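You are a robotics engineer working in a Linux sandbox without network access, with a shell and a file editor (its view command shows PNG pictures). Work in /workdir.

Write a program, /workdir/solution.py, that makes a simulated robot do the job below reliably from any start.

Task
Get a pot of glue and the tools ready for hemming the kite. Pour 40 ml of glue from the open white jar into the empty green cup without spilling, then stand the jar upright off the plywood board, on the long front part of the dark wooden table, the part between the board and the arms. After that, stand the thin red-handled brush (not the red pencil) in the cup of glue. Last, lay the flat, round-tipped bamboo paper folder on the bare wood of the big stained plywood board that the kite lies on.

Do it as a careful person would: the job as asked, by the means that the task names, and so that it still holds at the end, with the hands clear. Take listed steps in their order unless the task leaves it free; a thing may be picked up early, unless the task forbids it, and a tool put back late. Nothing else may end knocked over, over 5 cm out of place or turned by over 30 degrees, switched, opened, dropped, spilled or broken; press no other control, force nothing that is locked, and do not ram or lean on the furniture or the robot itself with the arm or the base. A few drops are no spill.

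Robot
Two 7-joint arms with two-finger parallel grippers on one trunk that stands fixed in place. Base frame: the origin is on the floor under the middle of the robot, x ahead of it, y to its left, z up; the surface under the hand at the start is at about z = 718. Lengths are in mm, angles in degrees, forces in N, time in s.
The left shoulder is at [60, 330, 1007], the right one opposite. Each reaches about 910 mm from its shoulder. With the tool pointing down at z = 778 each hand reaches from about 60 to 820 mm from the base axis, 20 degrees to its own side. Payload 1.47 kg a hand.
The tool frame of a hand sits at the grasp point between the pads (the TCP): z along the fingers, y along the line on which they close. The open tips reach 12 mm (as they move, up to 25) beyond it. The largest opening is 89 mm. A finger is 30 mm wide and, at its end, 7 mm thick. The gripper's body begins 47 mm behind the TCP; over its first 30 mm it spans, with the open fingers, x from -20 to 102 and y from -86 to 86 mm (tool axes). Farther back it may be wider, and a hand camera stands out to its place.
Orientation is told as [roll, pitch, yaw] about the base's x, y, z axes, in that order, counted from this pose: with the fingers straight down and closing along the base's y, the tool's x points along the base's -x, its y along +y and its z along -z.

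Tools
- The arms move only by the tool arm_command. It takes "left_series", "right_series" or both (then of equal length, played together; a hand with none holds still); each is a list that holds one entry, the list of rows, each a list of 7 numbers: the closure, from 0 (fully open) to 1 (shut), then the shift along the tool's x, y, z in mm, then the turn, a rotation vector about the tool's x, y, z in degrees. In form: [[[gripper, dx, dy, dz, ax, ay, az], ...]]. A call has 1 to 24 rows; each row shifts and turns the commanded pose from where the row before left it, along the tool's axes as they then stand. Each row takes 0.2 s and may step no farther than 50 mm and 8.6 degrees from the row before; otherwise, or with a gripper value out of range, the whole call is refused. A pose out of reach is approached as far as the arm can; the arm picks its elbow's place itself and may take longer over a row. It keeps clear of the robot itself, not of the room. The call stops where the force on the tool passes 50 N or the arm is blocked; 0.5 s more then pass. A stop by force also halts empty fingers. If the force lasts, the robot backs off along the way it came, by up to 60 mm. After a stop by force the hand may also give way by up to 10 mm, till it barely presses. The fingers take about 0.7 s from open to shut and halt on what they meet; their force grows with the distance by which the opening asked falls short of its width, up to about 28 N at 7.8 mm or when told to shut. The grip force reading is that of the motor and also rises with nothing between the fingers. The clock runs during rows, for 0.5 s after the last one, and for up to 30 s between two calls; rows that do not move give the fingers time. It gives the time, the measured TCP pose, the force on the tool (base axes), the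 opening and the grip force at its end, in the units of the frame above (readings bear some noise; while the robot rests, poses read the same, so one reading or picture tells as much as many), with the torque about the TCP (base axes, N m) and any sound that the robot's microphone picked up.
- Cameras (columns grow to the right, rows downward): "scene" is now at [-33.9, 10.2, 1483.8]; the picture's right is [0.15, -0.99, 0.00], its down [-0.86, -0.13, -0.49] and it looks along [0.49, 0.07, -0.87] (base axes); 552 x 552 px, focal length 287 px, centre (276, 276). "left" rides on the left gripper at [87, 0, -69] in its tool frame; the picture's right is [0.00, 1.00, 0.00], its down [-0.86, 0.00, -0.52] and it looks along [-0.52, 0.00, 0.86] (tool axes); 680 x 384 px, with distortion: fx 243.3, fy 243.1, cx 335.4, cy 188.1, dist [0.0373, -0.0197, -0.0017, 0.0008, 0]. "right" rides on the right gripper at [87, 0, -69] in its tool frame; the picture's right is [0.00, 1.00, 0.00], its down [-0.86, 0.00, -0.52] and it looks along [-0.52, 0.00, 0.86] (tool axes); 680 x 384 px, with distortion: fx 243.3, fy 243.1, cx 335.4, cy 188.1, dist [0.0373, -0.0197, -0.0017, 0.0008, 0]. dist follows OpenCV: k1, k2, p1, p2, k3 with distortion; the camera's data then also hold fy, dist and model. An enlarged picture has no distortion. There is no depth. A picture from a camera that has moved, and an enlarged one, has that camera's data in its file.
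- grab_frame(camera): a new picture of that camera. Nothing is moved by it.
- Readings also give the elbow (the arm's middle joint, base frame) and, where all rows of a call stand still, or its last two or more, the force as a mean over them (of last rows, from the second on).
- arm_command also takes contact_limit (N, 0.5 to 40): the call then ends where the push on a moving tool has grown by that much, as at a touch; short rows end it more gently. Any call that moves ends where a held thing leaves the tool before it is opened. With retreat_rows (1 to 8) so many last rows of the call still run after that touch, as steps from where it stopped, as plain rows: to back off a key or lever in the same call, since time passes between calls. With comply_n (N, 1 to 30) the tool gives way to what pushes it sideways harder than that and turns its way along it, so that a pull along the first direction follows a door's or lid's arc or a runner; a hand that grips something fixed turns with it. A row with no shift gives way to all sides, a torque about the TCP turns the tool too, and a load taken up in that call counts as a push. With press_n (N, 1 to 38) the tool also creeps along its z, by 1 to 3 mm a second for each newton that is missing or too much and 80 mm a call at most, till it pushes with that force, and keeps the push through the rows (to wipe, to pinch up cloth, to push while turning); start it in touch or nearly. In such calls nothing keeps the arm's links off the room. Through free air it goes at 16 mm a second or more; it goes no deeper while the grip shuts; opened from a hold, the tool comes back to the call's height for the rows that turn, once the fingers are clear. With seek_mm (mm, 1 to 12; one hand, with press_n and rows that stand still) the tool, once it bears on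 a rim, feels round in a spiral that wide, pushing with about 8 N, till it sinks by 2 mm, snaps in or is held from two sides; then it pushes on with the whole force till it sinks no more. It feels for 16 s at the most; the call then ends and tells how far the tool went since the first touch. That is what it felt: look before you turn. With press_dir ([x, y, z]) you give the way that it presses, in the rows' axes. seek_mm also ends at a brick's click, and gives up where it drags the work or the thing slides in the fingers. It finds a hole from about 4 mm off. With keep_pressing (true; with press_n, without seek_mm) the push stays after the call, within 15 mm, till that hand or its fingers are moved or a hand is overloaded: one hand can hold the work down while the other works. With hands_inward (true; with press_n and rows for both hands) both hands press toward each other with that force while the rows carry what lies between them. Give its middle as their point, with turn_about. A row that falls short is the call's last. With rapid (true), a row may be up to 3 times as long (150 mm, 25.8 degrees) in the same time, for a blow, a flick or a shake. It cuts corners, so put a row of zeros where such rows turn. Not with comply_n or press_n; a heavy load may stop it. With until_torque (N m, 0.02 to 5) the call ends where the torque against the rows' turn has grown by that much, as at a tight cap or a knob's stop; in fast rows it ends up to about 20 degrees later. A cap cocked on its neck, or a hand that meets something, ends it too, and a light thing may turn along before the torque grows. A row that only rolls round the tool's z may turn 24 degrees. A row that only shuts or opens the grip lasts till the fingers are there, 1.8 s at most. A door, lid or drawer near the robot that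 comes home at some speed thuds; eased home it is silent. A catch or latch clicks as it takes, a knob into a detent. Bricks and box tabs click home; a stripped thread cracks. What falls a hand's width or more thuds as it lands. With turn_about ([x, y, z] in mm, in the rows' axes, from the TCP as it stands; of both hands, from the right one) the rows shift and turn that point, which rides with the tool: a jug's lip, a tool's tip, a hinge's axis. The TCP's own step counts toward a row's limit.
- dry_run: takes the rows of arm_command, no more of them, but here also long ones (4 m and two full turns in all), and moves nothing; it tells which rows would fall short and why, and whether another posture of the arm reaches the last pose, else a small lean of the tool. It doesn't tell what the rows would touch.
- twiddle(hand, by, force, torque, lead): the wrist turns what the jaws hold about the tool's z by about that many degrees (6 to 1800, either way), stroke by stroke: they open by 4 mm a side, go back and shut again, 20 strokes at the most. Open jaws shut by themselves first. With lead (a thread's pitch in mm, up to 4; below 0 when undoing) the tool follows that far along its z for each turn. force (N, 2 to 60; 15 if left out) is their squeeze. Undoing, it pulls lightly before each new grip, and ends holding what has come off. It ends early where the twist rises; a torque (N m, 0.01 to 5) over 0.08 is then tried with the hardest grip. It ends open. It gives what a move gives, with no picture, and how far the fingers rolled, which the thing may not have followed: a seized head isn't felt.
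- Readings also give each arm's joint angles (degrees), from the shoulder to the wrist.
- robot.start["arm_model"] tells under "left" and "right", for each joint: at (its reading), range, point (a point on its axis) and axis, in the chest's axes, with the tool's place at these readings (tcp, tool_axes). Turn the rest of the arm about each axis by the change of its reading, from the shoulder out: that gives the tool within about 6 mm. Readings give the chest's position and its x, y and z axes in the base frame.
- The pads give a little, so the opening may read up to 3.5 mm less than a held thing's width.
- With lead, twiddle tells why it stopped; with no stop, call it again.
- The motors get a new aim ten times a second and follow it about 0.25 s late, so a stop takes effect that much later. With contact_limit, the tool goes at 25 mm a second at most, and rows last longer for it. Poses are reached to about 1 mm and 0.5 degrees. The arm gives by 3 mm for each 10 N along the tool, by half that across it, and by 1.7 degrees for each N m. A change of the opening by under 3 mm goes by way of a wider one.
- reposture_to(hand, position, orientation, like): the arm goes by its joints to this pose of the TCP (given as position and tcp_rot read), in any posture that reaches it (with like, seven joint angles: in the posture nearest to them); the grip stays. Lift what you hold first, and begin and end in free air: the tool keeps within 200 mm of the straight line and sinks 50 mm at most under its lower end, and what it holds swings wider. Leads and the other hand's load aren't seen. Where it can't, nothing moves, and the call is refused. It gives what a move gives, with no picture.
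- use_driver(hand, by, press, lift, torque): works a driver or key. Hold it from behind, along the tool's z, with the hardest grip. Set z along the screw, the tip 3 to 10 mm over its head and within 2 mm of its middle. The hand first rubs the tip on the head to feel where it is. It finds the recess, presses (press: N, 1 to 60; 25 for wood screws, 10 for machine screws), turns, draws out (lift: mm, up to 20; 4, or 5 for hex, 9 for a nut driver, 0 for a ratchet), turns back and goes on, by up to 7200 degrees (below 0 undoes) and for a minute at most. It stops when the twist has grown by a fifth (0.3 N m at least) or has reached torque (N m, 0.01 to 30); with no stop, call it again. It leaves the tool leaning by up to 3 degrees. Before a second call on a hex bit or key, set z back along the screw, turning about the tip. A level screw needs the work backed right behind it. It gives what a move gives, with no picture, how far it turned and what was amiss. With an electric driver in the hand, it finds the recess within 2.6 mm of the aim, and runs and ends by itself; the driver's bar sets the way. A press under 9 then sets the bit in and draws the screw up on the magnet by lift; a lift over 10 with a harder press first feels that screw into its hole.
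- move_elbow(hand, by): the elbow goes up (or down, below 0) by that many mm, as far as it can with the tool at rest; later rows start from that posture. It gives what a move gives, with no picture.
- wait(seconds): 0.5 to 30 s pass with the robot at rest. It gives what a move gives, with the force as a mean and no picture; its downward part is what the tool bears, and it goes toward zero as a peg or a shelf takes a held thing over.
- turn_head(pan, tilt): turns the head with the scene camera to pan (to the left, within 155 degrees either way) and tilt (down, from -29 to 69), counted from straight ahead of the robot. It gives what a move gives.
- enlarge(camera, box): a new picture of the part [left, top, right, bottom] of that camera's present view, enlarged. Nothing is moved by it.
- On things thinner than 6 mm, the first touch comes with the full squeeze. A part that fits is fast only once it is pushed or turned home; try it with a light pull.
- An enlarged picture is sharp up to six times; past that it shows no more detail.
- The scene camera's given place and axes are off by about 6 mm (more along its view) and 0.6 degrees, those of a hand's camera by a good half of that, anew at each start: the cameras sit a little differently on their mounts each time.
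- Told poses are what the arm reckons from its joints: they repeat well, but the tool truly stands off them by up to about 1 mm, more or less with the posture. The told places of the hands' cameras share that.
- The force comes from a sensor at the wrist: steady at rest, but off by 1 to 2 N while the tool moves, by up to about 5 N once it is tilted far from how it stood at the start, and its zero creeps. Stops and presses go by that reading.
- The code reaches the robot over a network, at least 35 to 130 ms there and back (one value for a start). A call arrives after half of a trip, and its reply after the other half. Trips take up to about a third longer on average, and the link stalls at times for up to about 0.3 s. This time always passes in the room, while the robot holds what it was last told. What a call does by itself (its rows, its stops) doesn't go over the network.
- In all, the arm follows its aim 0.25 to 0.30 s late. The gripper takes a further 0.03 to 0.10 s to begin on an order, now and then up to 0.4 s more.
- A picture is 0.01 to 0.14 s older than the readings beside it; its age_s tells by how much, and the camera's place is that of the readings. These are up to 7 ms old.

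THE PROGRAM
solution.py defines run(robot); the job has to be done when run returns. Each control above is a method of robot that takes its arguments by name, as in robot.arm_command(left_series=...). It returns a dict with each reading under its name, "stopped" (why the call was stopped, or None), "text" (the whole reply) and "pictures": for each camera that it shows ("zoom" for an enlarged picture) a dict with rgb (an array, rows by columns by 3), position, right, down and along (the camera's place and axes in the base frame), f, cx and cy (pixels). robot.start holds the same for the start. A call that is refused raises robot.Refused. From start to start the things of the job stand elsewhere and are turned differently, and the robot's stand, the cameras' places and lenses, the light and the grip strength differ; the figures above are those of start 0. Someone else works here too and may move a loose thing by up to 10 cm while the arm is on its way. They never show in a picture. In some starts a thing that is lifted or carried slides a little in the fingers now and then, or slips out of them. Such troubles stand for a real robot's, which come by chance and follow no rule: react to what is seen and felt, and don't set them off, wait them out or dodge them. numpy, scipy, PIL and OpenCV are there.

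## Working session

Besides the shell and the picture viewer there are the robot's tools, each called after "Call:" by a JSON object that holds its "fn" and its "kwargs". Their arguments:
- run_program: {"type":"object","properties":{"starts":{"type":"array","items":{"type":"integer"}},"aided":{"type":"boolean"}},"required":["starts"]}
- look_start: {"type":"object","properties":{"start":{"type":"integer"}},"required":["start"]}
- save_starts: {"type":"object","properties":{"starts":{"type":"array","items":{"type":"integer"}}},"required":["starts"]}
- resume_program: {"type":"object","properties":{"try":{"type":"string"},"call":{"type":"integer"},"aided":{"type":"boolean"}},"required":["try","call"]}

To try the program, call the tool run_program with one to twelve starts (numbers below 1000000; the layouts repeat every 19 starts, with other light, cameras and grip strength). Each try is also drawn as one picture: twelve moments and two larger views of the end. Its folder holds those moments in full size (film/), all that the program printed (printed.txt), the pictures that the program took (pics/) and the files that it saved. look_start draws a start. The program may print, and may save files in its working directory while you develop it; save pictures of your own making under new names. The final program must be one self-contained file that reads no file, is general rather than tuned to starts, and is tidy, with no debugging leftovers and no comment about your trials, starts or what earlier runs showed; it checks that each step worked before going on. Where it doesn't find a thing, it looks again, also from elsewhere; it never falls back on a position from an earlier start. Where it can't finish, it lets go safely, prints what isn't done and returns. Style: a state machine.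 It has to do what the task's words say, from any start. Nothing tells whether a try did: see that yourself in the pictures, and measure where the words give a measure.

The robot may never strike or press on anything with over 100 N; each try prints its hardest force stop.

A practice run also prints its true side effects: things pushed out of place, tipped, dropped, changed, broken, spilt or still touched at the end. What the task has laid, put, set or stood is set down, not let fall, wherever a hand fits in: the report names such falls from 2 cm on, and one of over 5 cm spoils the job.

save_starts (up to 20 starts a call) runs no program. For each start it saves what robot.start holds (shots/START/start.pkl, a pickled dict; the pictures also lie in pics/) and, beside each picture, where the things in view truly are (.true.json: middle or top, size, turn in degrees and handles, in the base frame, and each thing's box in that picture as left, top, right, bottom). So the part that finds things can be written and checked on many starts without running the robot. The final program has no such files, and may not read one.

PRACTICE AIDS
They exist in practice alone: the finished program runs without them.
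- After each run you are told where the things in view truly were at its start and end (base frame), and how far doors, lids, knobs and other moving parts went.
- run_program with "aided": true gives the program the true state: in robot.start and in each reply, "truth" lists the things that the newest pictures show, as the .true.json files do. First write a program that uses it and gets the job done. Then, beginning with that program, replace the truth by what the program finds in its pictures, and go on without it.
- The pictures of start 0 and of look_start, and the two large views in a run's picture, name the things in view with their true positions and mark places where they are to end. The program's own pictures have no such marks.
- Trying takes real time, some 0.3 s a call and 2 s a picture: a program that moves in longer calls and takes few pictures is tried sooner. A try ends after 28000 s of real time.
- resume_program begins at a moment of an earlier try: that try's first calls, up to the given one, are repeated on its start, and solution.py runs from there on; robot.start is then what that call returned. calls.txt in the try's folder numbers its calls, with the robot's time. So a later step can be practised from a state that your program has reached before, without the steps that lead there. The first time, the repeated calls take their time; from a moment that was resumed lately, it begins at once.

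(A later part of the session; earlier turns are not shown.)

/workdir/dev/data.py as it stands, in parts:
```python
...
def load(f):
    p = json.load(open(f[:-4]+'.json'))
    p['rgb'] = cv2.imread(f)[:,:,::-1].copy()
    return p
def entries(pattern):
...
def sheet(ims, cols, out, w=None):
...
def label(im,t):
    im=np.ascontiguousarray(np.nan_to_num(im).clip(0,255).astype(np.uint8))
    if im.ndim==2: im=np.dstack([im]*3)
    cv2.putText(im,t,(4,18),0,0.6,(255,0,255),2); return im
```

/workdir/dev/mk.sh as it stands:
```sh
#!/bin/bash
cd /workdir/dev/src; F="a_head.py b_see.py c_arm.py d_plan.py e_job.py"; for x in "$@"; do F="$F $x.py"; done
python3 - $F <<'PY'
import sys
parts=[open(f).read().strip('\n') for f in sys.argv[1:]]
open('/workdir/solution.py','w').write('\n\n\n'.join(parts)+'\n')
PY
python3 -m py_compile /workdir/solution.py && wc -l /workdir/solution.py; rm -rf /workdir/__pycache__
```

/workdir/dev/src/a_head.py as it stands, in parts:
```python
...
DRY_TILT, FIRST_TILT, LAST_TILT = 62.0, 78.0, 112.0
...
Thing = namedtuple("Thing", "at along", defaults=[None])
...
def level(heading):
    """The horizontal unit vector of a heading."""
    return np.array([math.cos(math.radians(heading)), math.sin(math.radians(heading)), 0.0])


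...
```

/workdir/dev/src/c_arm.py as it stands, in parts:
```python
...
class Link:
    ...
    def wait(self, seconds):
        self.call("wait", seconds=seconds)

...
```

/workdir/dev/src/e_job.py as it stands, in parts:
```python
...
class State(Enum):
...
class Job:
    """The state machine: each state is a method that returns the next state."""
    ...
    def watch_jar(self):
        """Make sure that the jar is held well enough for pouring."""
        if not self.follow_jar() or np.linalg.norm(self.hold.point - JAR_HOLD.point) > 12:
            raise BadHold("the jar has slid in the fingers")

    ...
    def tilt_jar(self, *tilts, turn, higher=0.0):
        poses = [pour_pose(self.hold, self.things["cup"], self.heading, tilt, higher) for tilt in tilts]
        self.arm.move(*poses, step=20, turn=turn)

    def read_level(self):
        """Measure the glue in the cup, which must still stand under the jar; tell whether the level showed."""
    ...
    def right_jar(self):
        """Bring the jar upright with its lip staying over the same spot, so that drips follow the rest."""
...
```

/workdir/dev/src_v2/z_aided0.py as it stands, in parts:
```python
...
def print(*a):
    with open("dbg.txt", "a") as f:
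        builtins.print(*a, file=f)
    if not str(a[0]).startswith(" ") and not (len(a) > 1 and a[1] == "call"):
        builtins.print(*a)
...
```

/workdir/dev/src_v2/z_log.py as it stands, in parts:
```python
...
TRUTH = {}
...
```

Call:
{"fn": "run_program", "kwargs": {"starts": [1,4,5,6,7,8,9,11,12,13], "aided": true}}

```text
start 1: the program ran to its end; ended at 136 s after 93 calls; force stops 0; side effects: spilled 37 ml or g; rinse cup was pushed out of place; rinse cup is still touched; something was spilt; picture: runs/021_start1/film.png
truly, at the start (base frame, mm): glue jar middle [721.0, -94.0, 766.0], turned -94.0 degrees; rinse cup middle [510.0, -57.0, 761.0], turned 20.0 degrees; bench front leaf top [375.0, -3.0, 718.0], turned -90.0 degrees; glue brush middle [627.0, -349.0, 723.0], turned 93.0 degrees; bamboo paper folder middle [341.0, -164.0, 721.0], turned -176.0 degrees; plywood work board top [910.0, -280.0, 720.0], turned -90.0 degrees; paper offcut middle [490.0, -387.0, 720.0], its own corners [[468.0, -348.0, 718.0], [478.0, -400.0, 722.0], [507.0, -430.0, 718.0], [499.0, -326.0, 718.0]], 100% lying open; paper offcut middle [522.0, -353.0, 719.0], its own corners [[500.0, -323.0, 718.0], [469.0, -346.0, 718.0], [558.0, -386.0, 718.0], [555.0, -353.0, 718.0]], 100% lying open; paper offcut middle [552.0, -320.0, 719.0], its own corners [[532.0, -307.0, 723.0], [535.0, -344.0, 719.0], [567.0, -355.0, 718.0], [568.0, -296.0, 718.0]], 100% lying open
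truly, at the end (base frame, mm): glue jar middle [321.0, 128.0, 764.0], turned -47.0 degrees; rinse cup middle [506.0, -60.0, 884.0], turned 17.0 degrees; bench front leaf top [375.0, -3.0, 718.0], turned -90.0 degrees; glue brush middle [627.0, -349.0, 723.0], turned 93.0 degrees; bamboo paper folder middle [341.0, -164.0, 721.0], turned -176.0 degrees; plywood work board top [910.0, -280.0, 720.0], turned -90.0 degrees; paper scrap middle [713.0, -167.0, 721.0], its own corners [[700.0, -163.0, 720.0], [715.0, -180.0, 720.0], [724.0, -174.0, 720.0], [712.0, -153.0, 720.0]], 100% lying open; paper offcut middle [552.0, -320.0, 719.0], its own corners [[532.0, -307.0, 723.0], [535.0, -344.0, 719.0], [567.0, -355.0, 718.0], [568.0, -296.0, 718.0]], 100% lying open; paper offcut middle [522.0, -353.0, 719.0], its own corners [[500.0, -323.0, 718.0], [469.0, -346.0, 718.0], [558.0, -386.0, 718.0], [555.0, -353.0, 718.0]], 100% lying open; paper offcut middle [490.0, -387.0, 720.0], its own corners [[468.0, -348.0, 718.0], [478.0, -400.0, 722.0], [507.0, -430.0, 718.0], [499.0, -326.0, 718.0]], 100% lying open; paper offcut middle [547.0, -414.0, 720.0], its own corners [[542.0, -389.0, 718.0], [533.0, -430.0, 718.0], [558.0, -423.0, 720.0], [559.0, -403.0, 718.0]], 100% lying open; clothes peg middle [495.0, 540.0, 723.0], turned -70.0 degrees; paper offcut middle [523.0, -435.0, 720.0], its own corners [[502.0, -427.0, 719.0], [507.0, -437.0, 719.0], [545.0, -450.0, 718.0], [531.0, -428.0, 718.0]], 100% lying open; thread spool middle [485.0, 470.0, 739.0], turned -90.0 degrees; clothes peg middle [570.0, 550.0, 723.0], turned -20.0 degrees; paper offcut middle [485.0, -458.0, 720.0], its own corners [[449.0, -444.0, 718.0], [460.0, -470.0, 718.0], [494.0, -473.0, 721.0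], [518.0, -445.0, 718.0]], 100% lying open
target 46.0
R rest 45.2 head 49.3
END t 135.4

start 4: the program ran to its end; ended at 199 s after 133 calls; force stops 0; side effects: spilled 55 ml or g; rinse cup was pushed out of place; rinse cup is still touched; something was spilt; picture: runs/021_start4/film.png
truly, at the start (base frame, mm): glue jar middle [703.0, -32.0, 766.0], turned 21.0 degrees; rinse cup middle [528.0, 18.0, 761.0], turned -101.0 degrees; bench front leaf top [375.0, 47.0, 718.0], turned -90.0 degrees; glue brush middle [673.0, -248.0, 723.0], turned -85.0 degrees; bamboo paper folder middle [378.0, -330.0, 721.0], turned -99.0 degrees; plywood work board top [910.0, -230.0, 720.0], turned -90.0 degrees; thread spool middle [485.0, 520.0, 739.0], turned -90.0 degrees; clothes peg middle [495.0, 590.0, 723.0], turned -70.0 degrees; clothes peg middle [570.0, 600.0, 723.0], turned -20.0 degrees; paper offcut middle [490.0, -337.0, 720.0], its own corners [[468.0, -298.0, 718.0], [478.0, -350.0, 722.0], [507.0, -380.0, 718.0], [499.0, -276.0, 718.0]], 100% lying open; paper offcut middle [522.0, -303.0, 719.0], its own corners [[500.0, -273.0, 718.0], [469.0, -296.0, 718.0], [558.0, -336.0, 718.0], [555.0, -303.0, 718.0]], 100% lying open; paper offcut middle [552.0, -270.0, 719.0], its own corners [[532.0, -257.0, 723.0], [535.0, -294.0, 719.0], [567.0, -305.0, 718.0], [568.0, -246.0, 718.0]], 100% lying open; pencil middle [630.0, 540.0, 722.0], turned -2.0 degrees; paper offcut middle [547.0, -364.0, 720.0], its own corners [[542.0, -339.0, 718.0], [533.0, -380.0, 718.0], [558.0, -373.0, 720.0], [559.0, -353.0, 718.0]], 100% lying open; paper offcut middle [523.0, -385.0, 720.0], its own corners [[502.0, -377.0, 719.0], [507.0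, -387.0, 719.0], [545.0, -400.0, 718.0], [531.0, -378.0, 718.0]], 100% lying open; paper offcut middle [485.0, -408.0, 720.0], its own corners [[449.0, -394.0, 718.0], [460.0, -420.0, 718.0], [494.0, -423.0, 721.0], [518.0, -395.0, 718.0]], 100% lying open
truly, at the end (base frame, mm): glue jar middle [386.0, 220.0, 764.0], turned 50.0 degrees; rinse cup middle [527.0, 35.0, 885.0], turned -101.0 degrees; bench front leaf top [375.0, 47.0, 718.0], turned -90.0 degrees; glue brush middle [673.0, -248.0, 723.0], turned -85.0 degrees; bamboo paper folder middle [378.0, -330.0, 721.0], turned -99.0 degrees; plywood work board top [910.0, -230.0, 720.0], turned -90.0 degrees; paper scrap middle [713.0, -117.0, 721.0], its own corners [[700.0, -113.0, 720.0], [715.0, -130.0, 720.0], [724.0, -124.0, 720.0], [712.0, -103.0, 720.0]], 100% lying open; paper offcut middle [552.0, -270.0, 719.0], its own corners [[532.0, -257.0, 723.0], [535.0, -294.0, 719.0], [567.0, -305.0, 718.0], [568.0, -246.0, 718.0]], 100% lying open; paper offcut middle [522.0, -303.0, 719.0], its own corners [[500.0, -273.0, 718.0], [469.0, -296.0, 718.0], [558.0, -336.0, 718.0], [555.0, -303.0, 718.0]], 100% lying open; clothes peg middle [495.0, 590.0, 723.0], turned -70.0 degrees; thread spool middle [485.0, 520.0, 739.0], turned -90.0 degrees; paper offcut middle [490.0, -337.0, 720.0], its own corners [[468.0, -298.0, 718.0], [478.0, -350.0, 722.0], [507.0, -380.0, 718.0], [499.0, -276.0, 718.0]], 100% lying open; clothes peg middle [570.0, 600.0, 723.0], turned -20.0 degrees; glue jar cap middle [903.0, -73.0, 727.0], turned -90.0 degrees; paper offcut middle [547.0, -364.0, 720.0], its own corners [[542.0, -339.0, 718.0], [533.0, -380.0, 718.0], [558.0, -373.0, 720.0], [559.0, -353.0, 718.0]],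 100% lying open; stirring stick middle [958.0, 54.0, 810.0], turned 147.0 degrees
target 50.0
R rest 59.2 head 60.9
END t 199.3

start 5: the program ran to its end; ended at 193 s after 133 calls; force stops 0; side effects: spilled 44 ml or g; rinse cup was pushed out of place; rinse cup is still touched; something was spilt; picture: runs/021_start5/film.png
truly, at the start (base frame, mm): glue jar middle [817.0, -54.0, 766.0], turned -58.0 degrees; rinse cup middle [557.0, -12.0, 761.0], turned -158.0 degrees; bench front leaf top [375.0, 47.0, 718.0], turned -90.0 degrees; glue brush middle [695.0, -368.0, 723.0], turned -69.0 degrees; bamboo paper folder middle [369.0, 30.0, 721.0], turned -177.0 degrees; plywood work board top [910.0, -230.0, 720.0], turned -90.0 degrees; paper offcut middle [490.0, -337.0, 720.0], its own corners [[468.0, -298.0, 718.0], [478.0, -350.0, 722.0], [507.0, -380.0, 718.0], [499.0, -276.0, 718.0]], 100% lying open; paper offcut middle [522.0, -303.0, 719.0], its own corners [[500.0, -273.0, 718.0], [469.0, -296.0, 718.0], [558.0, -336.0, 718.0], [555.0, -303.0, 718.0]], 100% lying open; paper offcut middle [485.0, -408.0, 720.0], its own corners [[449.0, -394.0, 718.0], [460.0, -420.0, 718.0], [494.0, -423.0, 721.0], [518.0, -395.0, 718.0]], 100% lying open; paper offcut middle [552.0, -270.0, 719.0], its own corners [[532.0, -257.0, 723.0], [535.0, -294.0, 719.0], [567.0, -305.0, 718.0], [568.0, -246.0, 718.0]], 100% lying open; paper offcut middle [523.0, -385.0, 720.0], its own corners [[502.0, -377.0, 719.0], [507.0, -387.0, 719.0], [545.0, -400.0, 718.0], [531.0, -378.0, 718.0]], 100% lying open; paper offcut middle [547.0, -364.0, 720.0], its own corners [[542.0, -339.0, 718.0], [533.0, -380.0, 718.0], [558.0, -373.0, 720.0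], [559.0, -353.0, 718.0]], 100% lying open; line spool middle [505.0, -478.0, 738.0], turned -70.0 degrees; small open bag middle [505.0, -478.0, 734.0]
truly, at the end (base frame, mm): glue jar middle [415.0, 250.0, 764.0], turned -9.0 degrees; rinse cup middle [568.0, -1.0, 885.0], turned -156.0 degrees; bench front leaf top [375.0, 47.0, 718.0], turned -90.0 degrees; glue brush middle [695.0, -368.0, 723.0], turned -69.0 degrees; bamboo paper folder middle [369.0, 30.0, 721.0], turned -177.0 degrees; plywood work board top [910.0, -230.0, 720.0], turned -90.0 degrees; paper scrap middle [713.0, -117.0, 721.0], its own corners [[700.0, -113.0, 720.0], [715.0, -130.0, 720.0], [724.0, -124.0, 720.0], [712.0, -103.0, 720.0]], 100% lying open; paper offcut middle [552.0, -270.0, 719.0], its own corners [[532.0, -257.0, 723.0], [535.0, -294.0, 719.0], [567.0, -305.0, 718.0], [568.0, -246.0, 718.0]], 100% lying open; paper offcut middle [522.0, -303.0, 719.0], its own corners [[500.0, -273.0, 718.0], [469.0, -296.0, 718.0], [558.0, -336.0, 718.0], [555.0, -303.0, 718.0]], 100% lying open; paper offcut middle [490.0, -337.0, 720.0], its own corners [[468.0, -298.0, 718.0], [478.0, -350.0, 722.0], [507.0, -380.0, 718.0], [499.0, -276.0, 718.0]], 100% lying open; glue jar cap middle [903.0, -73.0, 727.0], turned -90.0 degrees; clothes peg middle [495.0, 590.0, 723.0], turned -70.0 degrees; thread spool middle [485.0, 520.0, 739.0], turned -90.0 degrees; paper offcut middle [547.0, -364.0, 720.0], its own corners [[542.0, -339.0, 718.0], [533.0, -380.0, 718.0], [558.0, -373.0, 720.0], [559.0, -353.0, 718.0]], 100% lying open; stirring stick middle [957.0, 27.0, 798.0], turned 150.0 degrees; stirring stick middle [958.0, 54.0, 810.0], turned 147.0 degrees
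target 52.0
TAKE_JAR: the jar does not show where it was
TAKE_JAR: the right arm was stopped: stopped in row 5 (right hand): the force on the tool 
R rest 53.3 head 54.6
END t 192.7

start 6: the program ran to its end; ended at 135 s after 93 calls; force stops 0; side effects: spilled 46 ml or g; rinse cup was pushed out of place; rinse cup is still touched; something was spilt; picture: runs/021_start6/film.png
truly, at the start (base frame, mm): glue jar middle [817.0, -104.0, 766.0], turned -58.0 degrees; rinse cup middle [474.0, -81.0, 761.0], turned 92.0 degrees; bench front leaf top [375.0, -3.0, 718.0], turned -90.0 degrees; glue brush middle [678.0, -75.0, 723.0], turned -83.0 degrees; bamboo paper folder middle [322.0, -359.0, 721.0], turned -144.0 degrees; plywood work board top [910.0, -280.0, 720.0], turned -90.0 degrees; paper offcut middle [490.0, -387.0, 720.0], its own corners [[468.0, -348.0, 718.0], [478.0, -400.0, 722.0], [507.0, -430.0, 718.0], [499.0, -326.0, 718.0]], 100% lying open; paper offcut middle [522.0, -353.0, 719.0], its own corners [[500.0, -323.0, 718.0], [469.0, -346.0, 718.0], [558.0, -386.0, 718.0], [555.0, -353.0, 718.0]], 100% lying open; paper offcut middle [552.0, -320.0, 719.0], its own corners [[532.0, -307.0, 723.0], [535.0, -344.0, 719.0], [567.0, -355.0, 718.0], [568.0, -296.0, 718.0]], 100% lying open
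truly, at the end (base frame, mm): glue jar middle [290.0, 124.0, 764.0], turned -1.0 degrees; rinse cup middle [486.0, -77.0, 887.0], turned 87.0 degrees; bench front leaf top [375.0, -3.0, 718.0], turned -90.0 degrees; glue brush middle [678.0, -75.0, 723.0], turned -83.0 degrees; bamboo paper folder middle [322.0, -359.0, 721.0], turned -144.0 degrees; plywood work board top [910.0, -280.0, 720.0], turned -90.0 degrees; paper scrap middle [713.0, -167.0, 721.0], its own corners [[700.0, -163.0, 720.0], [715.0, -180.0, 720.0], [724.0, -174.0, 720.0], [712.0, -153.0, 720.0]], 100% lying open; paper offcut middle [552.0, -320.0, 719.0], its own corners [[532.0, -307.0, 723.0], [535.0, -344.0, 719.0], [567.0, -355.0, 718.0], [568.0, -296.0, 718.0]], 100% lying open; paper offcut middle [522.0, -353.0, 719.0], its own corners [[500.0, -323.0, 718.0], [469.0, -346.0, 718.0], [558.0, -386.0, 718.0], [555.0, -353.0, 718.0]], 100% lying open; paper offcut middle [490.0, -387.0, 720.0], its own corners [[468.0, -348.0, 718.0], [478.0, -400.0, 722.0], [507.0, -430.0, 718.0], [499.0, -326.0, 718.0]], 100% lying open; paper offcut middle [547.0, -414.0, 720.0], its own corners [[542.0, -389.0, 718.0], [533.0, -430.0, 718.0], [558.0, -423.0, 720.0], [559.0, -403.0, 718.0]], 100% lying open; paper offcut middle [523.0, -435.0, 720.0], its own corners [[502.0, -427.0, 719.0], [507.0, -437.0, 719.0], [545.0, -450.0, 718.0], [531.0, -428.0, 718.0]], 100% lying open; clothes peg middle [495.0, 540.0, 723.0], turned -70.0 degrees; thread spool middle [485.0, 470.0, 739.0], turned -90.0 degrees; paper offcut middle [485.0, -458.0, 720.0], its own corners [[449.0, -444.0, 718.0], [460.0, -470.0, 718.0], [494.0, -473.0, 721.0], [518.0, -445.0, 718.0]], 100% lying open; clothes peg middle [570.0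, 550.0, 723.0], turned -20.0 degrees
target 50.0
R rest 52.6 head 56.3
END t 134.7

start 7: the program ran to its end; ended at 159 s after 109 calls; force stops 0; side effects: spilled 65 ml or g; rinse cup was pushed out of place; rinse cup is still touched; something was spilt; picture: runs/021_start7/film.png
truly, at the start (base frame, mm): glue jar middle [794.0, -37.0, 766.0], turned 76.0 degrees; rinse cup middle [366.0, -5.0, 761.0], turned 159.0 degrees; bench front leaf top [375.0, 47.0, 718.0], turned -90.0 degrees; glue brush middle [656.0, -344.0, 723.0], turned -40.0 degrees; bamboo paper folder middle [264.0, -219.0, 721.0], turned -37.0 degrees; plywood work board top [910.0, -230.0, 720.0], turned -90.0 degrees; paper offcut middle [490.0, -337.0, 720.0], its own corners [[468.0, -298.0, 718.0], [478.0, -350.0, 722.0], [507.0, -380.0, 718.0], [499.0, -276.0, 718.0]], 100% lying open; paper offcut middle [522.0, -303.0, 719.0], its own corners [[500.0, -273.0, 718.0], [469.0, -296.0, 718.0], [558.0, -336.0, 718.0], [555.0, -303.0, 718.0]], 100% lying open; paper offcut middle [552.0, -270.0, 719.0], its own corners [[532.0, -257.0, 723.0], [535.0, -294.0, 719.0], [567.0, -305.0, 718.0], [568.0, -246.0, 718.0]], 100% lying open; paper offcut middle [485.0, -408.0, 720.0], its own corners [[449.0, -394.0, 718.0], [460.0, -420.0, 718.0], [494.0, -423.0, 721.0], [518.0, -395.0, 718.0]], 100% lying open; paper offcut middle [523.0, -385.0, 720.0], its own corners [[502.0, -377.0, 719.0], [507.0, -387.0, 719.0], [545.0, -400.0, 718.0], [531.0, -378.0, 718.0]], 100% lying open; paper offcut middle [547.0, -364.0, 720.0], its own corners [[542.0, -339.0, 718.0], [533.0, -380.0, 718.0], [558.0, -373.0, 720.0], [559.0, -353.0, 718.0]], 100% lying open;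 line spool middle [505.0, -478.0, 738.0], turned -70.0 degrees; small open bag middle [505.0, -478.0, 734.0]
truly, at the end (base frame, mm): glue jar middle [293.0, 285.0, 764.0], turned 169.0 degrees; rinse cup middle [367.0, -1.0, 885.0], turned 158.0 degrees; bench front leaf top [375.0, 47.0, 718.0], turned -90.0 degrees; glue brush middle [656.0, -344.0, 723.0], turned -40.0 degrees; bamboo paper folder middle [264.0, -219.0, 721.0], turned -37.0 degrees; plywood work board top [910.0, -230.0, 720.0], turned -90.0 degrees; paper offcut middle [552.0, -270.0, 719.0], its own corners [[532.0, -257.0, 723.0], [535.0, -294.0, 719.0], [567.0, -305.0, 718.0], [568.0, -246.0, 718.0]], 100% lying open; paper offcut middle [522.0, -303.0, 719.0], its own corners [[500.0, -273.0, 718.0], [469.0, -296.0, 718.0], [558.0, -336.0, 718.0], [555.0, -303.0, 718.0]], 100% lying open; clothes peg middle [495.0, 590.0, 723.0], turned -70.0 degrees; paper offcut middle [490.0, -337.0, 720.0], its own corners [[468.0, -298.0, 718.0], [478.0, -350.0, 722.0], [507.0, -380.0, 718.0], [499.0, -276.0, 718.0]], 100% lying open; thread spool middle [485.0, 520.0, 739.0], turned -90.0 degrees; paper scrap middle [713.0, -117.0, 721.0], its own corners [[700.0, -113.0, 720.0], [715.0, -130.0, 720.0], [724.0, -124.0, 720.0], [712.0, -103.0, 720.0]], 100% lying open; clothes peg middle [570.0, 600.0, 723.0], turned -20.0 degrees; paper offcut middle [547.0, -364.0, 720.0], its own corners [[542.0, -339.0, 718.0], [533.0, -380.0, 718.0], [558.0, -373.0, 720.0], [559.0, -353.0, 718.0]], 100% lying open; paper offcut middle [523.0, -385.0, 720.0], its own corners [[502.0, -377.0, 719.0], [507.0, -387.0, 719.0], [545.0, -400.0, 718.0], [531.0, -378.0, 718.0]], 100% lying open; pencil middle [630.0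, 540.0, 722.0], turned -2.0 degrees
target 52.0
R rest 64.9 head 68.4
END t 159.2

start 8: the program ran to its end; ended at 164 s after 113 calls; force stops 0; side effects: spilled 59 ml or g; rinse cup was pushed out of place; rinse cup is still touched; something was spilt; picture: runs/021_start8/film.png
truly, at the start (base frame, mm): glue jar middle [769.0, -28.0, 766.0], turned 46.0 degrees; rinse cup middle [501.0, -2.0, 761.0], turned -142.0 degrees; bench front leaf top [375.0, 47.0, 718.0], turned -90.0 degrees; glue brush middle [659.0, -314.0, 723.0], turned 91.0 degrees; bamboo paper folder middle [441.0, -195.0, 721.0], turned -107.0 degrees; plywood work board top [910.0, -230.0, 720.0], turned -90.0 degrees; paper offcut middle [490.0, -337.0, 720.0], its own corners [[468.0, -298.0, 718.0], [478.0, -350.0, 722.0], [507.0, -380.0, 718.0], [499.0, -276.0, 718.0]], 100% lying open; paper offcut middle [522.0, -303.0, 719.0], its own corners [[500.0, -273.0, 718.0], [469.0, -296.0, 718.0], [558.0, -336.0, 718.0], [555.0, -303.0, 718.0]], 100% lying open; paper offcut middle [552.0, -270.0, 719.0], its own corners [[532.0, -257.0, 723.0], [535.0, -294.0, 719.0], [567.0, -305.0, 718.0], [568.0, -246.0, 718.0]], 100% lying open; paper offcut middle [485.0, -408.0, 720.0], its own corners [[449.0, -394.0, 718.0], [460.0, -420.0, 718.0], [494.0, -423.0, 721.0], [518.0, -395.0, 718.0]], 100% lying open; paper offcut middle [523.0, -385.0, 720.0], its own corners [[502.0, -377.0, 719.0], [507.0, -387.0, 719.0], [545.0, -400.0, 718.0], [531.0, -378.0, 718.0]], 100% lying open; paper offcut middle [547.0, -364.0, 720.0], its own corners [[542.0, -339.0, 718.0], [533.0, -380.0, 718.0], [558.0, -373.0, 720.0], [559.0, -353.0, 718.0]], 100% lying open;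 line spool middle [505.0, -478.0, 738.0], turned -70.0 degrees; small open bag middle [505.0, -478.0, 734.0]
truly, at the end (base frame, mm): glue jar middle [322.0, 157.0, 764.0], turned 95.0 degrees; rinse cup middle [507.0, 6.0, 884.0], turned -142.0 degrees; bench front leaf top [375.0, 47.0, 718.0], turned -90.0 degrees; glue brush middle [659.0, -314.0, 723.0], turned 91.0 degrees; bamboo paper folder middle [441.0, -195.0, 721.0], turned -107.0 degrees; plywood work board top [910.0, -230.0, 720.0], turned -90.0 degrees; paper scrap middle [713.0, -117.0, 721.0], its own corners [[700.0, -113.0, 720.0], [715.0, -130.0, 720.0], [724.0, -124.0, 720.0], [712.0, -103.0, 720.0]], 100% lying open; paper offcut middle [552.0, -270.0, 719.0], its own corners [[532.0, -257.0, 723.0], [535.0, -294.0, 719.0], [567.0, -305.0, 718.0], [568.0, -246.0, 718.0]], 100% lying open; paper offcut middle [522.0, -303.0, 719.0], its own corners [[500.0, -273.0, 718.0], [469.0, -296.0, 718.0], [558.0, -336.0, 718.0], [555.0, -303.0, 718.0]], 100% lying open; paper offcut middle [490.0, -337.0, 720.0], its own corners [[468.0, -298.0, 718.0], [478.0, -350.0, 722.0], [507.0, -380.0, 718.0], [499.0, -276.0, 718.0]], 100% lying open; clothes peg middle [495.0, 590.0, 723.0], turned -70.0 degrees; thread spool middle [485.0, 520.0, 739.0], turned -90.0 degrees; paper offcut middle [547.0, -364.0, 720.0], its own corners [[542.0, -339.0, 718.0], [533.0, -380.0, 718.0], [558.0, -373.0, 720.0], [559.0, -353.0, 718.0]], 100% lying open; clothes peg middle [570.0, 600.0, 723.0], turned -20.0 degrees; paper offcut middle [523.0, -385.0, 720.0], its own corners [[502.0, -377.0, 719.0], [507.0, -387.0, 719.0], [545.0, -400.0, 718.0], [531.0, -378.0, 718.0]], 100% lying open; glue jar cap middle [903.0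, -73.0, 727.0], turned -90.0 degrees
target 50.0
R rest 67.0 head 68.9
END t 164.2

start 9: the program ran to its end; ended at 185 s after 121 calls; force stops 0; side effects: spilled 53 ml or g; rinse cup was pushed out of place; rinse cup is still touched; something was spilt; picture: runs/021_start9/film.png
truly, at the start (base frame, mm): glue jar middle [786.0, 0.0, 766.0], turned 16.0 degrees; rinse cup middle [525.0, 17.0, 761.0], turned -53.0 degrees; bench front leaf top [375.0, 47.0, 718.0], turned -90.0 degrees; glue brush middle [649.0, -291.0, 723.0], turned 124.0 degrees; bamboo paper folder middle [311.0, -230.0, 721.0], turned -170.0 degrees; plywood work board top [910.0, -230.0, 720.0], turned -90.0 degrees; paper offcut middle [490.0, -337.0, 720.0], its own corners [[468.0, -298.0, 718.0], [478.0, -350.0, 722.0], [507.0, -380.0, 718.0], [499.0, -276.0, 718.0]], 100% lying open; paper offcut middle [522.0, -303.0, 719.0], its own corners [[500.0, -273.0, 718.0], [469.0, -296.0, 718.0], [558.0, -336.0, 718.0], [555.0, -303.0, 718.0]], 100% lying open; paper offcut middle [552.0, -270.0, 719.0], its own corners [[532.0, -257.0, 723.0], [535.0, -294.0, 719.0], [567.0, -305.0, 718.0], [568.0, -246.0, 718.0]], 100% lying open; paper offcut middle [485.0, -408.0, 720.0], its own corners [[449.0, -394.0, 718.0], [460.0, -420.0, 718.0], [494.0, -423.0, 721.0], [518.0, -395.0, 718.0]], 100% lying open; paper offcut middle [523.0, -385.0, 720.0], its own corners [[502.0, -377.0, 719.0], [507.0, -387.0, 719.0], [545.0, -400.0, 718.0], [531.0, -378.0, 718.0]], 100% lying open; paper offcut middle [547.0, -364.0, 720.0], its own corners [[542.0, -339.0, 718.0], [533.0, -380.0, 718.0], [558.0, -373.0, 720.0], [559.0, -353.0, 718.0]], 100% lying open; line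 spool middle [505.0, -478.0, 738.0], turned -70.0 degrees; small open bag middle [505.0, -478.0, 734.0]
truly, at the end (base frame, mm): glue jar middle [387.0, 219.0, 764.0], turned 45.0 degrees; rinse cup middle [520.0, 28.0, 888.0], turned -53.0 degrees; bench front leaf top [375.0, 47.0, 718.0], turned -90.0 degrees; glue brush middle [649.0, -291.0, 723.0], turned 124.0 degrees; bamboo paper folder middle [311.0, -230.0, 721.0], turned -170.0 degrees; plywood work board top [910.0, -230.0, 720.0], turned -90.0 degrees; paper scrap middle [713.0, -117.0, 721.0], its own corners [[700.0, -113.0, 720.0], [715.0, -130.0, 720.0], [724.0, -124.0, 720.0], [712.0, -103.0, 720.0]], 100% lying open; paper offcut middle [552.0, -270.0, 719.0], its own corners [[532.0, -257.0, 723.0], [535.0, -294.0, 719.0], [567.0, -305.0, 718.0], [568.0, -246.0, 718.0]], 100% lying open; paper offcut middle [522.0, -303.0, 719.0], its own corners [[500.0, -273.0, 718.0], [469.0, -296.0, 718.0], [558.0, -336.0, 718.0], [555.0, -303.0, 718.0]], 100% lying open; clothes peg middle [495.0, 590.0, 723.0], turned -70.0 degrees; thread spool middle [485.0, 520.0, 739.0], turned -90.0 degrees; paper offcut middle [490.0, -337.0, 720.0], its own corners [[468.0, -298.0, 718.0], [478.0, -350.0, 722.0], [507.0, -380.0, 718.0], [499.0, -276.0, 718.0]], 100% lying open; clothes peg middle [570.0, 600.0, 723.0], turned -20.0 degrees; paper offcut middle [547.0, -364.0, 720.0], its own corners [[542.0, -339.0, 718.0], [533.0, -380.0, 718.0], [558.0, -373.0, 720.0], [559.0, -353.0, 718.0]], 100% lying open; glue jar cap middle [903.0, -73.0, 727.0], turned -90.0 degrees; paper offcut middle [523.0, -385.0, 720.0], its own corners [[502.0, -377.0, 719.0], [507.0, -387.0, 719.0], [545.0, -400.0, 718.0], [531.0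, -378.0, 718.0]], 100% lying open
target 50.0
R rest 62.3 head 65.5
END t 185.0

start 11: the program ran to its end; ended at 161 s after 109 calls; force stops 0; side effects: spilled 58 ml or g; rinse cup was pushed out of place; rinse cup is still touched; something was spilt; picture: runs/021_start11/film.png
truly, at the start (base frame, mm): glue jar middle [756.0, -33.0, 766.0], turned -54.0 degrees; rinse cup middle [504.0, -15.0, 761.0], turned 158.0 degrees; bench front leaf top [375.0, 48.0, 718.0], turned -90.0 degrees; glue brush middle [632.0, -151.0, 723.0], turned 68.0 degrees; bamboo paper folder middle [239.0, -169.0, 721.0], turned -40.0 degrees; plywood work board top [910.0, -230.0, 720.0], turned -90.0 degrees; paper offcut middle [490.0, -337.0, 720.0], its own corners [[468.0, -298.0, 718.0], [478.0, -350.0, 722.0], [507.0, -380.0, 718.0], [499.0, -276.0, 718.0]], 100% lying open; paper offcut middle [522.0, -303.0, 719.0], its own corners [[500.0, -273.0, 718.0], [469.0, -295.0, 718.0], [558.0, -336.0, 718.0], [555.0, -303.0, 718.0]], 100% lying open; paper offcut middle [552.0, -270.0, 719.0], its own corners [[532.0, -257.0, 723.0], [535.0, -294.0, 719.0], [567.0, -305.0, 718.0], [568.0, -245.0, 718.0]], 100% lying open
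truly, at the end (base frame, mm): glue jar middle [385.0, 194.0, 764.0], turned -23.0 degrees; rinse cup middle [516.0, -11.0, 885.0], turned 158.0 degrees; bench front leaf top [375.0, 48.0, 718.0], turned -90.0 degrees; glue brush middle [632.0, -151.0, 723.0], turned 68.0 degrees; bamboo paper folder middle [239.0, -169.0, 721.0], turned -40.0 degrees; plywood work board top [910.0, -230.0, 720.0], turned -90.0 degrees; paper scrap middle [713.0, -117.0, 721.0], its own corners [[700.0, -112.0, 720.0], [715.0, -130.0, 720.0], [724.0, -124.0, 720.0], [712.0, -103.0, 720.0]], 100% lying open; paper offcut middle [552.0, -270.0, 719.0], its own corners [[532.0, -257.0, 723.0], [535.0, -294.0, 719.0], [567.0, -305.0, 718.0], [568.0, -245.0, 718.0]], 100% lying open; paper offcut middle [522.0, -303.0, 719.0], its own corners [[500.0, -273.0, 718.0], [469.0, -295.0, 718.0], [558.0, -336.0, 718.0], [555.0, -303.0, 718.0]], 100% lying open; paper offcut middle [490.0, -337.0, 720.0], its own corners [[468.0, -298.0, 718.0], [478.0, -350.0, 722.0], [507.0, -380.0, 718.0], [499.0, -276.0, 718.0]], 100% lying open; clothes peg middle [495.0, 590.0, 723.0], turned -70.0 degrees; thread spool middle [485.0, 520.0, 739.0], turned -90.0 degrees; paper offcut middle [547.0, -364.0, 720.0], its own corners [[542.0, -339.0, 718.0], [533.0, -380.0, 718.0], [558.0, -373.0, 720.0], [559.0, -353.0, 718.0]], 100% lying open; paper offcut middle [523.0, -385.0, 720.0], its own corners [[502.0, -377.0, 719.0], [507.0, -387.0, 719.0], [545.0, -399.0, 718.0], [531.0, -378.0, 718.0]], 100% lying open; clothes peg middle [570.0, 600.0, 723.0], turned -20.0 degrees; glue jar cap middle [903.0, -73.0, 727.0], turned -90.0 degrees
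target 48.0
R rest 63.3 head 65.2
END t 160.8

start 12: the program ran to its end; ended at 150 s after 101 calls; force stops 0; side effects: spilled 53 ml or g; rinse cup was pushed out of place; rinse cup is still touched; something was spilt; picture: runs/021_start12/film.png
truly, at the start (base frame, mm): glue jar middle [659.0, -72.0, 766.0], turned 4.0 degrees; rinse cup middle [546.0, -3.0, 761.0], turned 172.0 degrees; bench front leaf top [375.0, 47.0, 718.0], turned -90.0 degrees; glue brush middle [645.0, -303.0, 723.0], turned 79.0 degrees; bamboo paper folder middle [438.0, -130.0, 721.0], turned 151.0 degrees; plywood work board top [910.0, -230.0, 720.0], turned -90.0 degrees; paper offcut middle [490.0, -337.0, 720.0], its own corners [[468.0, -298.0, 718.0], [478.0, -350.0, 722.0], [507.0, -380.0, 718.0], [499.0, -276.0, 718.0]], 100% lying open; paper offcut middle [522.0, -303.0, 719.0], its own corners [[500.0, -273.0, 718.0], [469.0, -296.0, 718.0], [558.0, -336.0, 718.0], [555.0, -303.0, 718.0]], 100% lying open; paper offcut middle [485.0, -408.0, 720.0], its own corners [[449.0, -394.0, 718.0], [460.0, -420.0, 718.0], [494.0, -423.0, 721.0], [518.0, -395.0, 718.0]], 100% lying open; paper offcut middle [552.0, -270.0, 719.0], its own corners [[532.0, -257.0, 723.0], [535.0, -294.0, 719.0], [567.0, -305.0, 718.0], [568.0, -246.0, 718.0]], 100% lying open; paper offcut middle [523.0, -385.0, 720.0], its own corners [[502.0, -377.0, 719.0], [507.0, -387.0, 719.0], [545.0, -400.0, 718.0], [531.0, -378.0, 718.0]], 100% lying open; paper offcut middle [547.0, -364.0, 720.0], its own corners [[542.0, -339.0, 718.0], [533.0, -380.0, 718.0], [558.0, -373.0, 720.0], [559.0, -353.0, 718.0]], 100% lying open; line spool middle [505.0, -478.0, 738.0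], turned -70.0 degrees; small open bag middle [505.0, -478.0, 734.0]
truly, at the end (base frame, mm): glue jar middle [354.0, 158.0, 764.0], turned 51.0 degrees; rinse cup middle [544.0, 7.0, 886.0], turned 172.0 degrees; bench front leaf top [375.0, 47.0, 718.0], turned -90.0 degrees; glue brush middle [645.0, -303.0, 723.0], turned 79.0 degrees; bamboo paper folder middle [438.0, -130.0, 721.0], turned 151.0 degrees; plywood work board top [910.0, -230.0, 720.0], turned -90.0 degrees; paper offcut middle [552.0, -270.0, 719.0], its own corners [[532.0, -257.0, 723.0], [535.0, -294.0, 719.0], [567.0, -305.0, 718.0], [568.0, -246.0, 718.0]], 100% lying open; paper offcut middle [522.0, -303.0, 719.0], its own corners [[500.0, -273.0, 718.0], [469.0, -296.0, 718.0], [558.0, -336.0, 718.0], [555.0, -303.0, 718.0]], 100% lying open; paper offcut middle [490.0, -337.0, 720.0], its own corners [[468.0, -298.0, 718.0], [478.0, -350.0, 722.0], [507.0, -380.0, 718.0], [499.0, -276.0, 718.0]], 100% lying open; clothes peg middle [495.0, 590.0, 723.0], turned -70.0 degrees; thread spool middle [485.0, 520.0, 739.0], turned -90.0 degrees; glue jar cap middle [903.0, -73.0, 727.0], turned -90.0 degrees; paper offcut middle [547.0, -364.0, 720.0], its own corners [[542.0, -339.0, 718.0], [533.0, -380.0, 718.0], [558.0, -373.0, 720.0], [559.0, -353.0, 718.0]], 100% lying open; clothes peg middle [570.0, 600.0, 723.0], turned -20.0 degrees; paper offcut middle [523.0, -385.0, 720.0], its own corners [[502.0, -377.0, 719.0], [507.0, -387.0, 719.0], [545.0, -400.0, 718.0], [531.0, -378.0, 718.0]], 100% lying open; stirring stick middle [957.0, 27.0, 798.0], turned 150.0 degrees
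target 52.0
R rest 61.0 head 60.7
END t 150.0

start 13: the program ran to its end; ended at 155 s after 105 calls; force stops 0; side effects: spilled 47 ml or g; rinse cup was pushed out of place; rinse cup is still touched; something was spilt; picture: runs/021_start13/film.png
truly, at the start (base frame, mm): glue jar middle [817.0, -54.0, 766.0], turned -58.0 degrees; rinse cup middle [519.0, -26.0, 761.0], turned 38.0 degrees; bench front leaf top [375.0, 47.0, 718.0], turned -90.0 degrees; glue brush middle [636.0, -218.0, 723.0], turned -79.0 degrees; bamboo paper folder middle [344.0, -85.0, 721.0], turned 57.0 degrees; plywood work board top [910.0, -230.0, 720.0], turned -90.0 degrees; paper offcut middle [490.0, -337.0, 720.0], its own corners [[468.0, -298.0, 718.0], [478.0, -350.0, 722.0], [507.0, -380.0, 718.0], [499.0, -276.0, 718.0]], 100% lying open; paper offcut middle [522.0, -303.0, 719.0], its own corners [[500.0, -273.0, 718.0], [469.0, -296.0, 718.0], [558.0, -336.0, 718.0], [555.0, -303.0, 718.0]], 100% lying open; paper offcut middle [485.0, -408.0, 720.0], its own corners [[449.0, -394.0, 718.0], [460.0, -420.0, 718.0], [494.0, -423.0, 721.0], [518.0, -395.0, 718.0]], 100% lying open; paper offcut middle [523.0, -385.0, 720.0], its own corners [[502.0, -377.0, 719.0], [507.0, -387.0, 719.0], [545.0, -400.0, 718.0], [531.0, -378.0, 718.0]], 100% lying open; paper offcut middle [547.0, -364.0, 720.0], its own corners [[542.0, -339.0, 718.0], [533.0, -380.0, 718.0], [558.0, -373.0, 720.0], [559.0, -353.0, 718.0]], 100% lying open; paper offcut middle [552.0, -270.0, 719.0], its own corners [[532.0, -257.0, 723.0], [535.0, -294.0, 719.0], [567.0, -305.0, 718.0], [568.0, -246.0, 718.0]], 100% lying open; line spool middle [505.0, -478.0, 738.0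], turned -70.0 degrees; small open bag middle [505.0, -478.0, 734.0]
truly, at the end (base frame, mm): glue jar middle [323.0, 153.0, 764.0], turned -6.0 degrees; rinse cup middle [523.0, -28.0, 885.0], turned 37.0 degrees; bench front leaf top [375.0, 47.0, 718.0], turned -90.0 degrees; glue brush middle [636.0, -218.0, 723.0], turned -79.0 degrees; bamboo paper folder middle [344.0, -85.0, 721.0], turned 57.0 degrees; plywood work board top [910.0, -230.0, 720.0], turned -90.0 degrees; paper scrap middle [713.0, -117.0, 721.0], its own corners [[700.0, -113.0, 720.0], [715.0, -130.0, 720.0], [724.0, -124.0, 720.0], [712.0, -103.0, 720.0]], 100% lying open; paper offcut middle [552.0, -270.0, 719.0], its own corners [[532.0, -257.0, 723.0], [535.0, -294.0, 719.0], [567.0, -305.0, 718.0], [568.0, -246.0, 718.0]], 100% lying open; paper offcut middle [522.0, -303.0, 719.0], its own corners [[500.0, -273.0, 718.0], [469.0, -296.0, 718.0], [558.0, -336.0, 718.0], [555.0, -303.0, 718.0]], 100% lying open; paper offcut middle [490.0, -337.0, 720.0], its own corners [[468.0, -298.0, 718.0], [478.0, -350.0, 722.0], [507.0, -380.0, 718.0], [499.0, -276.0, 718.0]], 100% lying open; paper offcut middle [547.0, -364.0, 720.0], its own corners [[542.0, -339.0, 718.0], [533.0, -380.0, 718.0], [558.0, -373.0, 720.0], [559.0, -353.0, 718.0]], 100% lying open; clothes peg middle [495.0, 590.0, 723.0], turned -70.0 degrees; thread spool middle [485.0, 520.0, 739.0], turned -90.0 degrees; paper offcut middle [523.0, -385.0, 720.0], its own corners [[502.0, -377.0, 719.0], [507.0, -387.0, 719.0], [545.0, -400.0, 718.0], [531.0, -378.0, 718.0]], 100% lying open; clothes peg middle [570.0, 600.0, 723.0], turned -20.0 degrees; paper offcut middle [485.0, -408.0, 720.0], its own corners [[449.0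, -394.0, 718.0], [460.0, -420.0, 718.0], [494.0, -423.0, 721.0], [518.0, -395.0, 718.0]], 100% lying open
target 44.0
R rest 55.6 head 56.7
END t 154.8
```

```bash
cd /workdir; cat > dev/s7.py <<'EOF'
import sys,glob,re
for d in sorted(glob.glob('/workdir/runs/'+sys.argv[1])):
    out=[]
    for l in open(d+'/dbg.txt'):
        m=re.match(r'\s+level \d+ (\w+) tilt (\S+) true (\S+) ml (\S+) (\w+)',l)
        if m and m[1]!='BRING_JAR': out.append((f"{float(m[2]):.0f}({m[3]}):" if m[1]=='POUR' else 'R')+f"{float(m[4]):.0f}"+('' if m[5]=='True' else '?'))
    print(d.split('/')[-1],' '.join(out))
EOF
python3 dev/s7.py '02[01]*'; python3 - <<'EOF'
import sys; sys.path.insert(0,'/workdir/dev')
from data import *
ims=[]
for e in entries('021*'):
    if e.get('tag','')=='LEFT 0 0':
        im=load(e['file'])['rgb']; h,w=im.shape[:2]
        ims.append(label(cv2.resize(im[h//5:h*9//10,w//2-h*4//10:w//2+h*4//10],(300,262)),e['run'][9:]))
sheet(ims,5,'/workdir/pics/m.png')
EOF
```

```text
020_start0 78(78):0 84(84):17 90(90):25 94(94):46 R43
021_start1 78(78):0 84(84):0 90(90):19 96(96):46 97(97):48 R45
021_start11 78(78):0 84(84):0 90(90):11 96(96):44 97(97):44 99(99):44 100(100):44 102(102):39 104(104):65 R63
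021_start12 78(78):0 84(84):23 90(90):30 95(96):45 98(97):43 100(100):43 103(102):61 R61
021_start13 78(79):0 84(84):0 90(90):36 92(93):40 94(94):40 96(96):39 97(98):32 100(101):51 R56
021_start4 78(79):0 84(84):0 90(90):18 96(96):45 96(98):45 88(90):47 89(89):48 90(90):48 91(91):47 92(92):44 94(94):44 96(96):44 98(98):44 100(99):44 102(102):59 R59
021_start5 78(78):0 84(84):0 90(90):31 95(95):46 97(97):59 R53
021_start6 78(78):0 84(84):0 90(90):23 96(96):46 98(97):58 R53
021_start7 78(78):0 84(84):1 90(90):27 96(96):44 98(99):48 100(100):48 101(101):48 103(102):44 105(105):66 R65
021_start8 78(78):0 84(84):19 90(90):28 95(96):42 98(98):46 99(99):47 100(100):47 102(102):45 103(103):46 105(105):66 R67
021_start9 78(79):0 84(84):0 90(90):26 96(97):48 97(97):50 98(98):50 98(99):50 99(99):49 100(101):49 100(101):49 101(102):49 102(103):63 R62
```

View /workdir/pics/m.png

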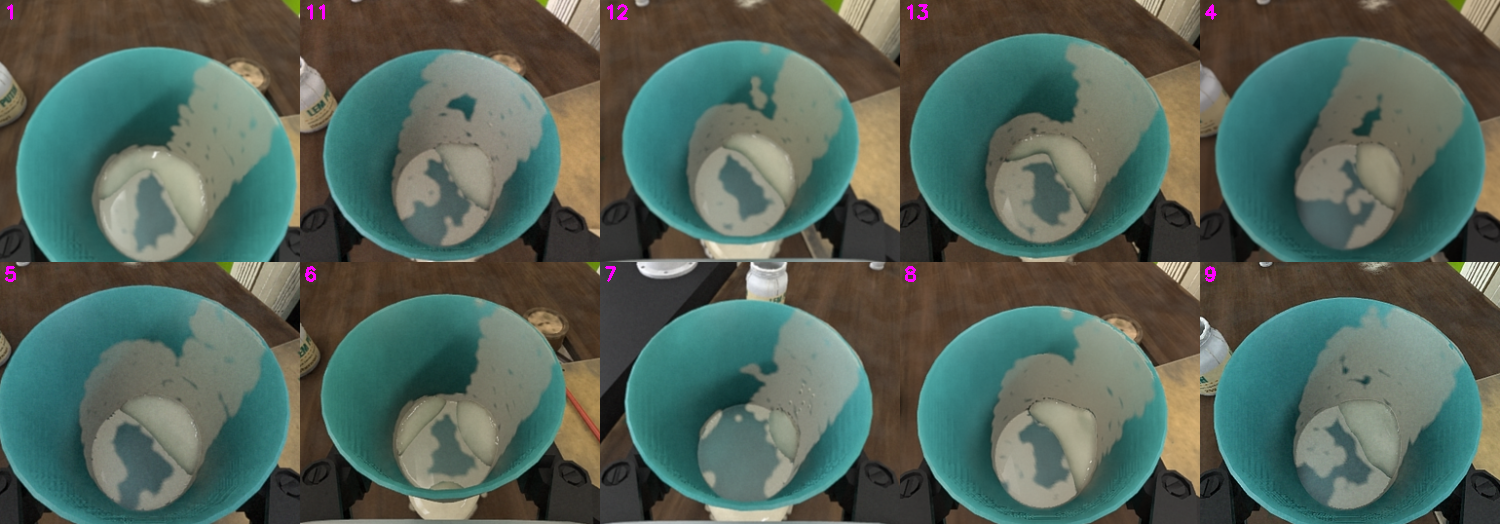

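```bash
cd /workdir; cp -r dev/src dev/src_v3; cat > dev/src/z_exp5.py <<'EOF'
def pour(self):
    goal, stay = CASE
    self.things["cup"] = Thing(self.things["cup"].at - 100 * level(self.heading))
    self.tilt_jar(DRY_TILT, turn=4)
    self.tilt_jar(70, 76, turn=3)
    t0 = self.link.readings["time"]
    log = []
    for self.tilt in np.linspace(76, goal, 8)[1:]:
        tilt = self.tilt
        self.tilt_jar(self.tilt, turn=1.05)
        self.watch_jar()
        try:
            self.read_level()
        except Setback:
            pass
        log.append(TRUTH["glue jar"]["tilt"] - round(tilt))
    t1 = self.link.readings["time"]
    if stay:
        self.link.wait(stay)
    self.tilt_jar(80, 70, DRY_TILT, turn=4)
    self.link.wait(2)
    self.right_jar()
    print("R", str(CASE), f"ramp {t1 - t0:.1f} s", str(log))
    return State.DONE
Job.pour = pour
_run = run
def run(robot):
    global CASE
    CASE = [(97, 0.5), (95, 3.5)][int(abs(robot.start["left_position"][0]) * 10) % 2]
    _run(robot)
EOF
dev/mk.sh z_log z_exp5
```

```text
1719 /workdir/solution.py
```

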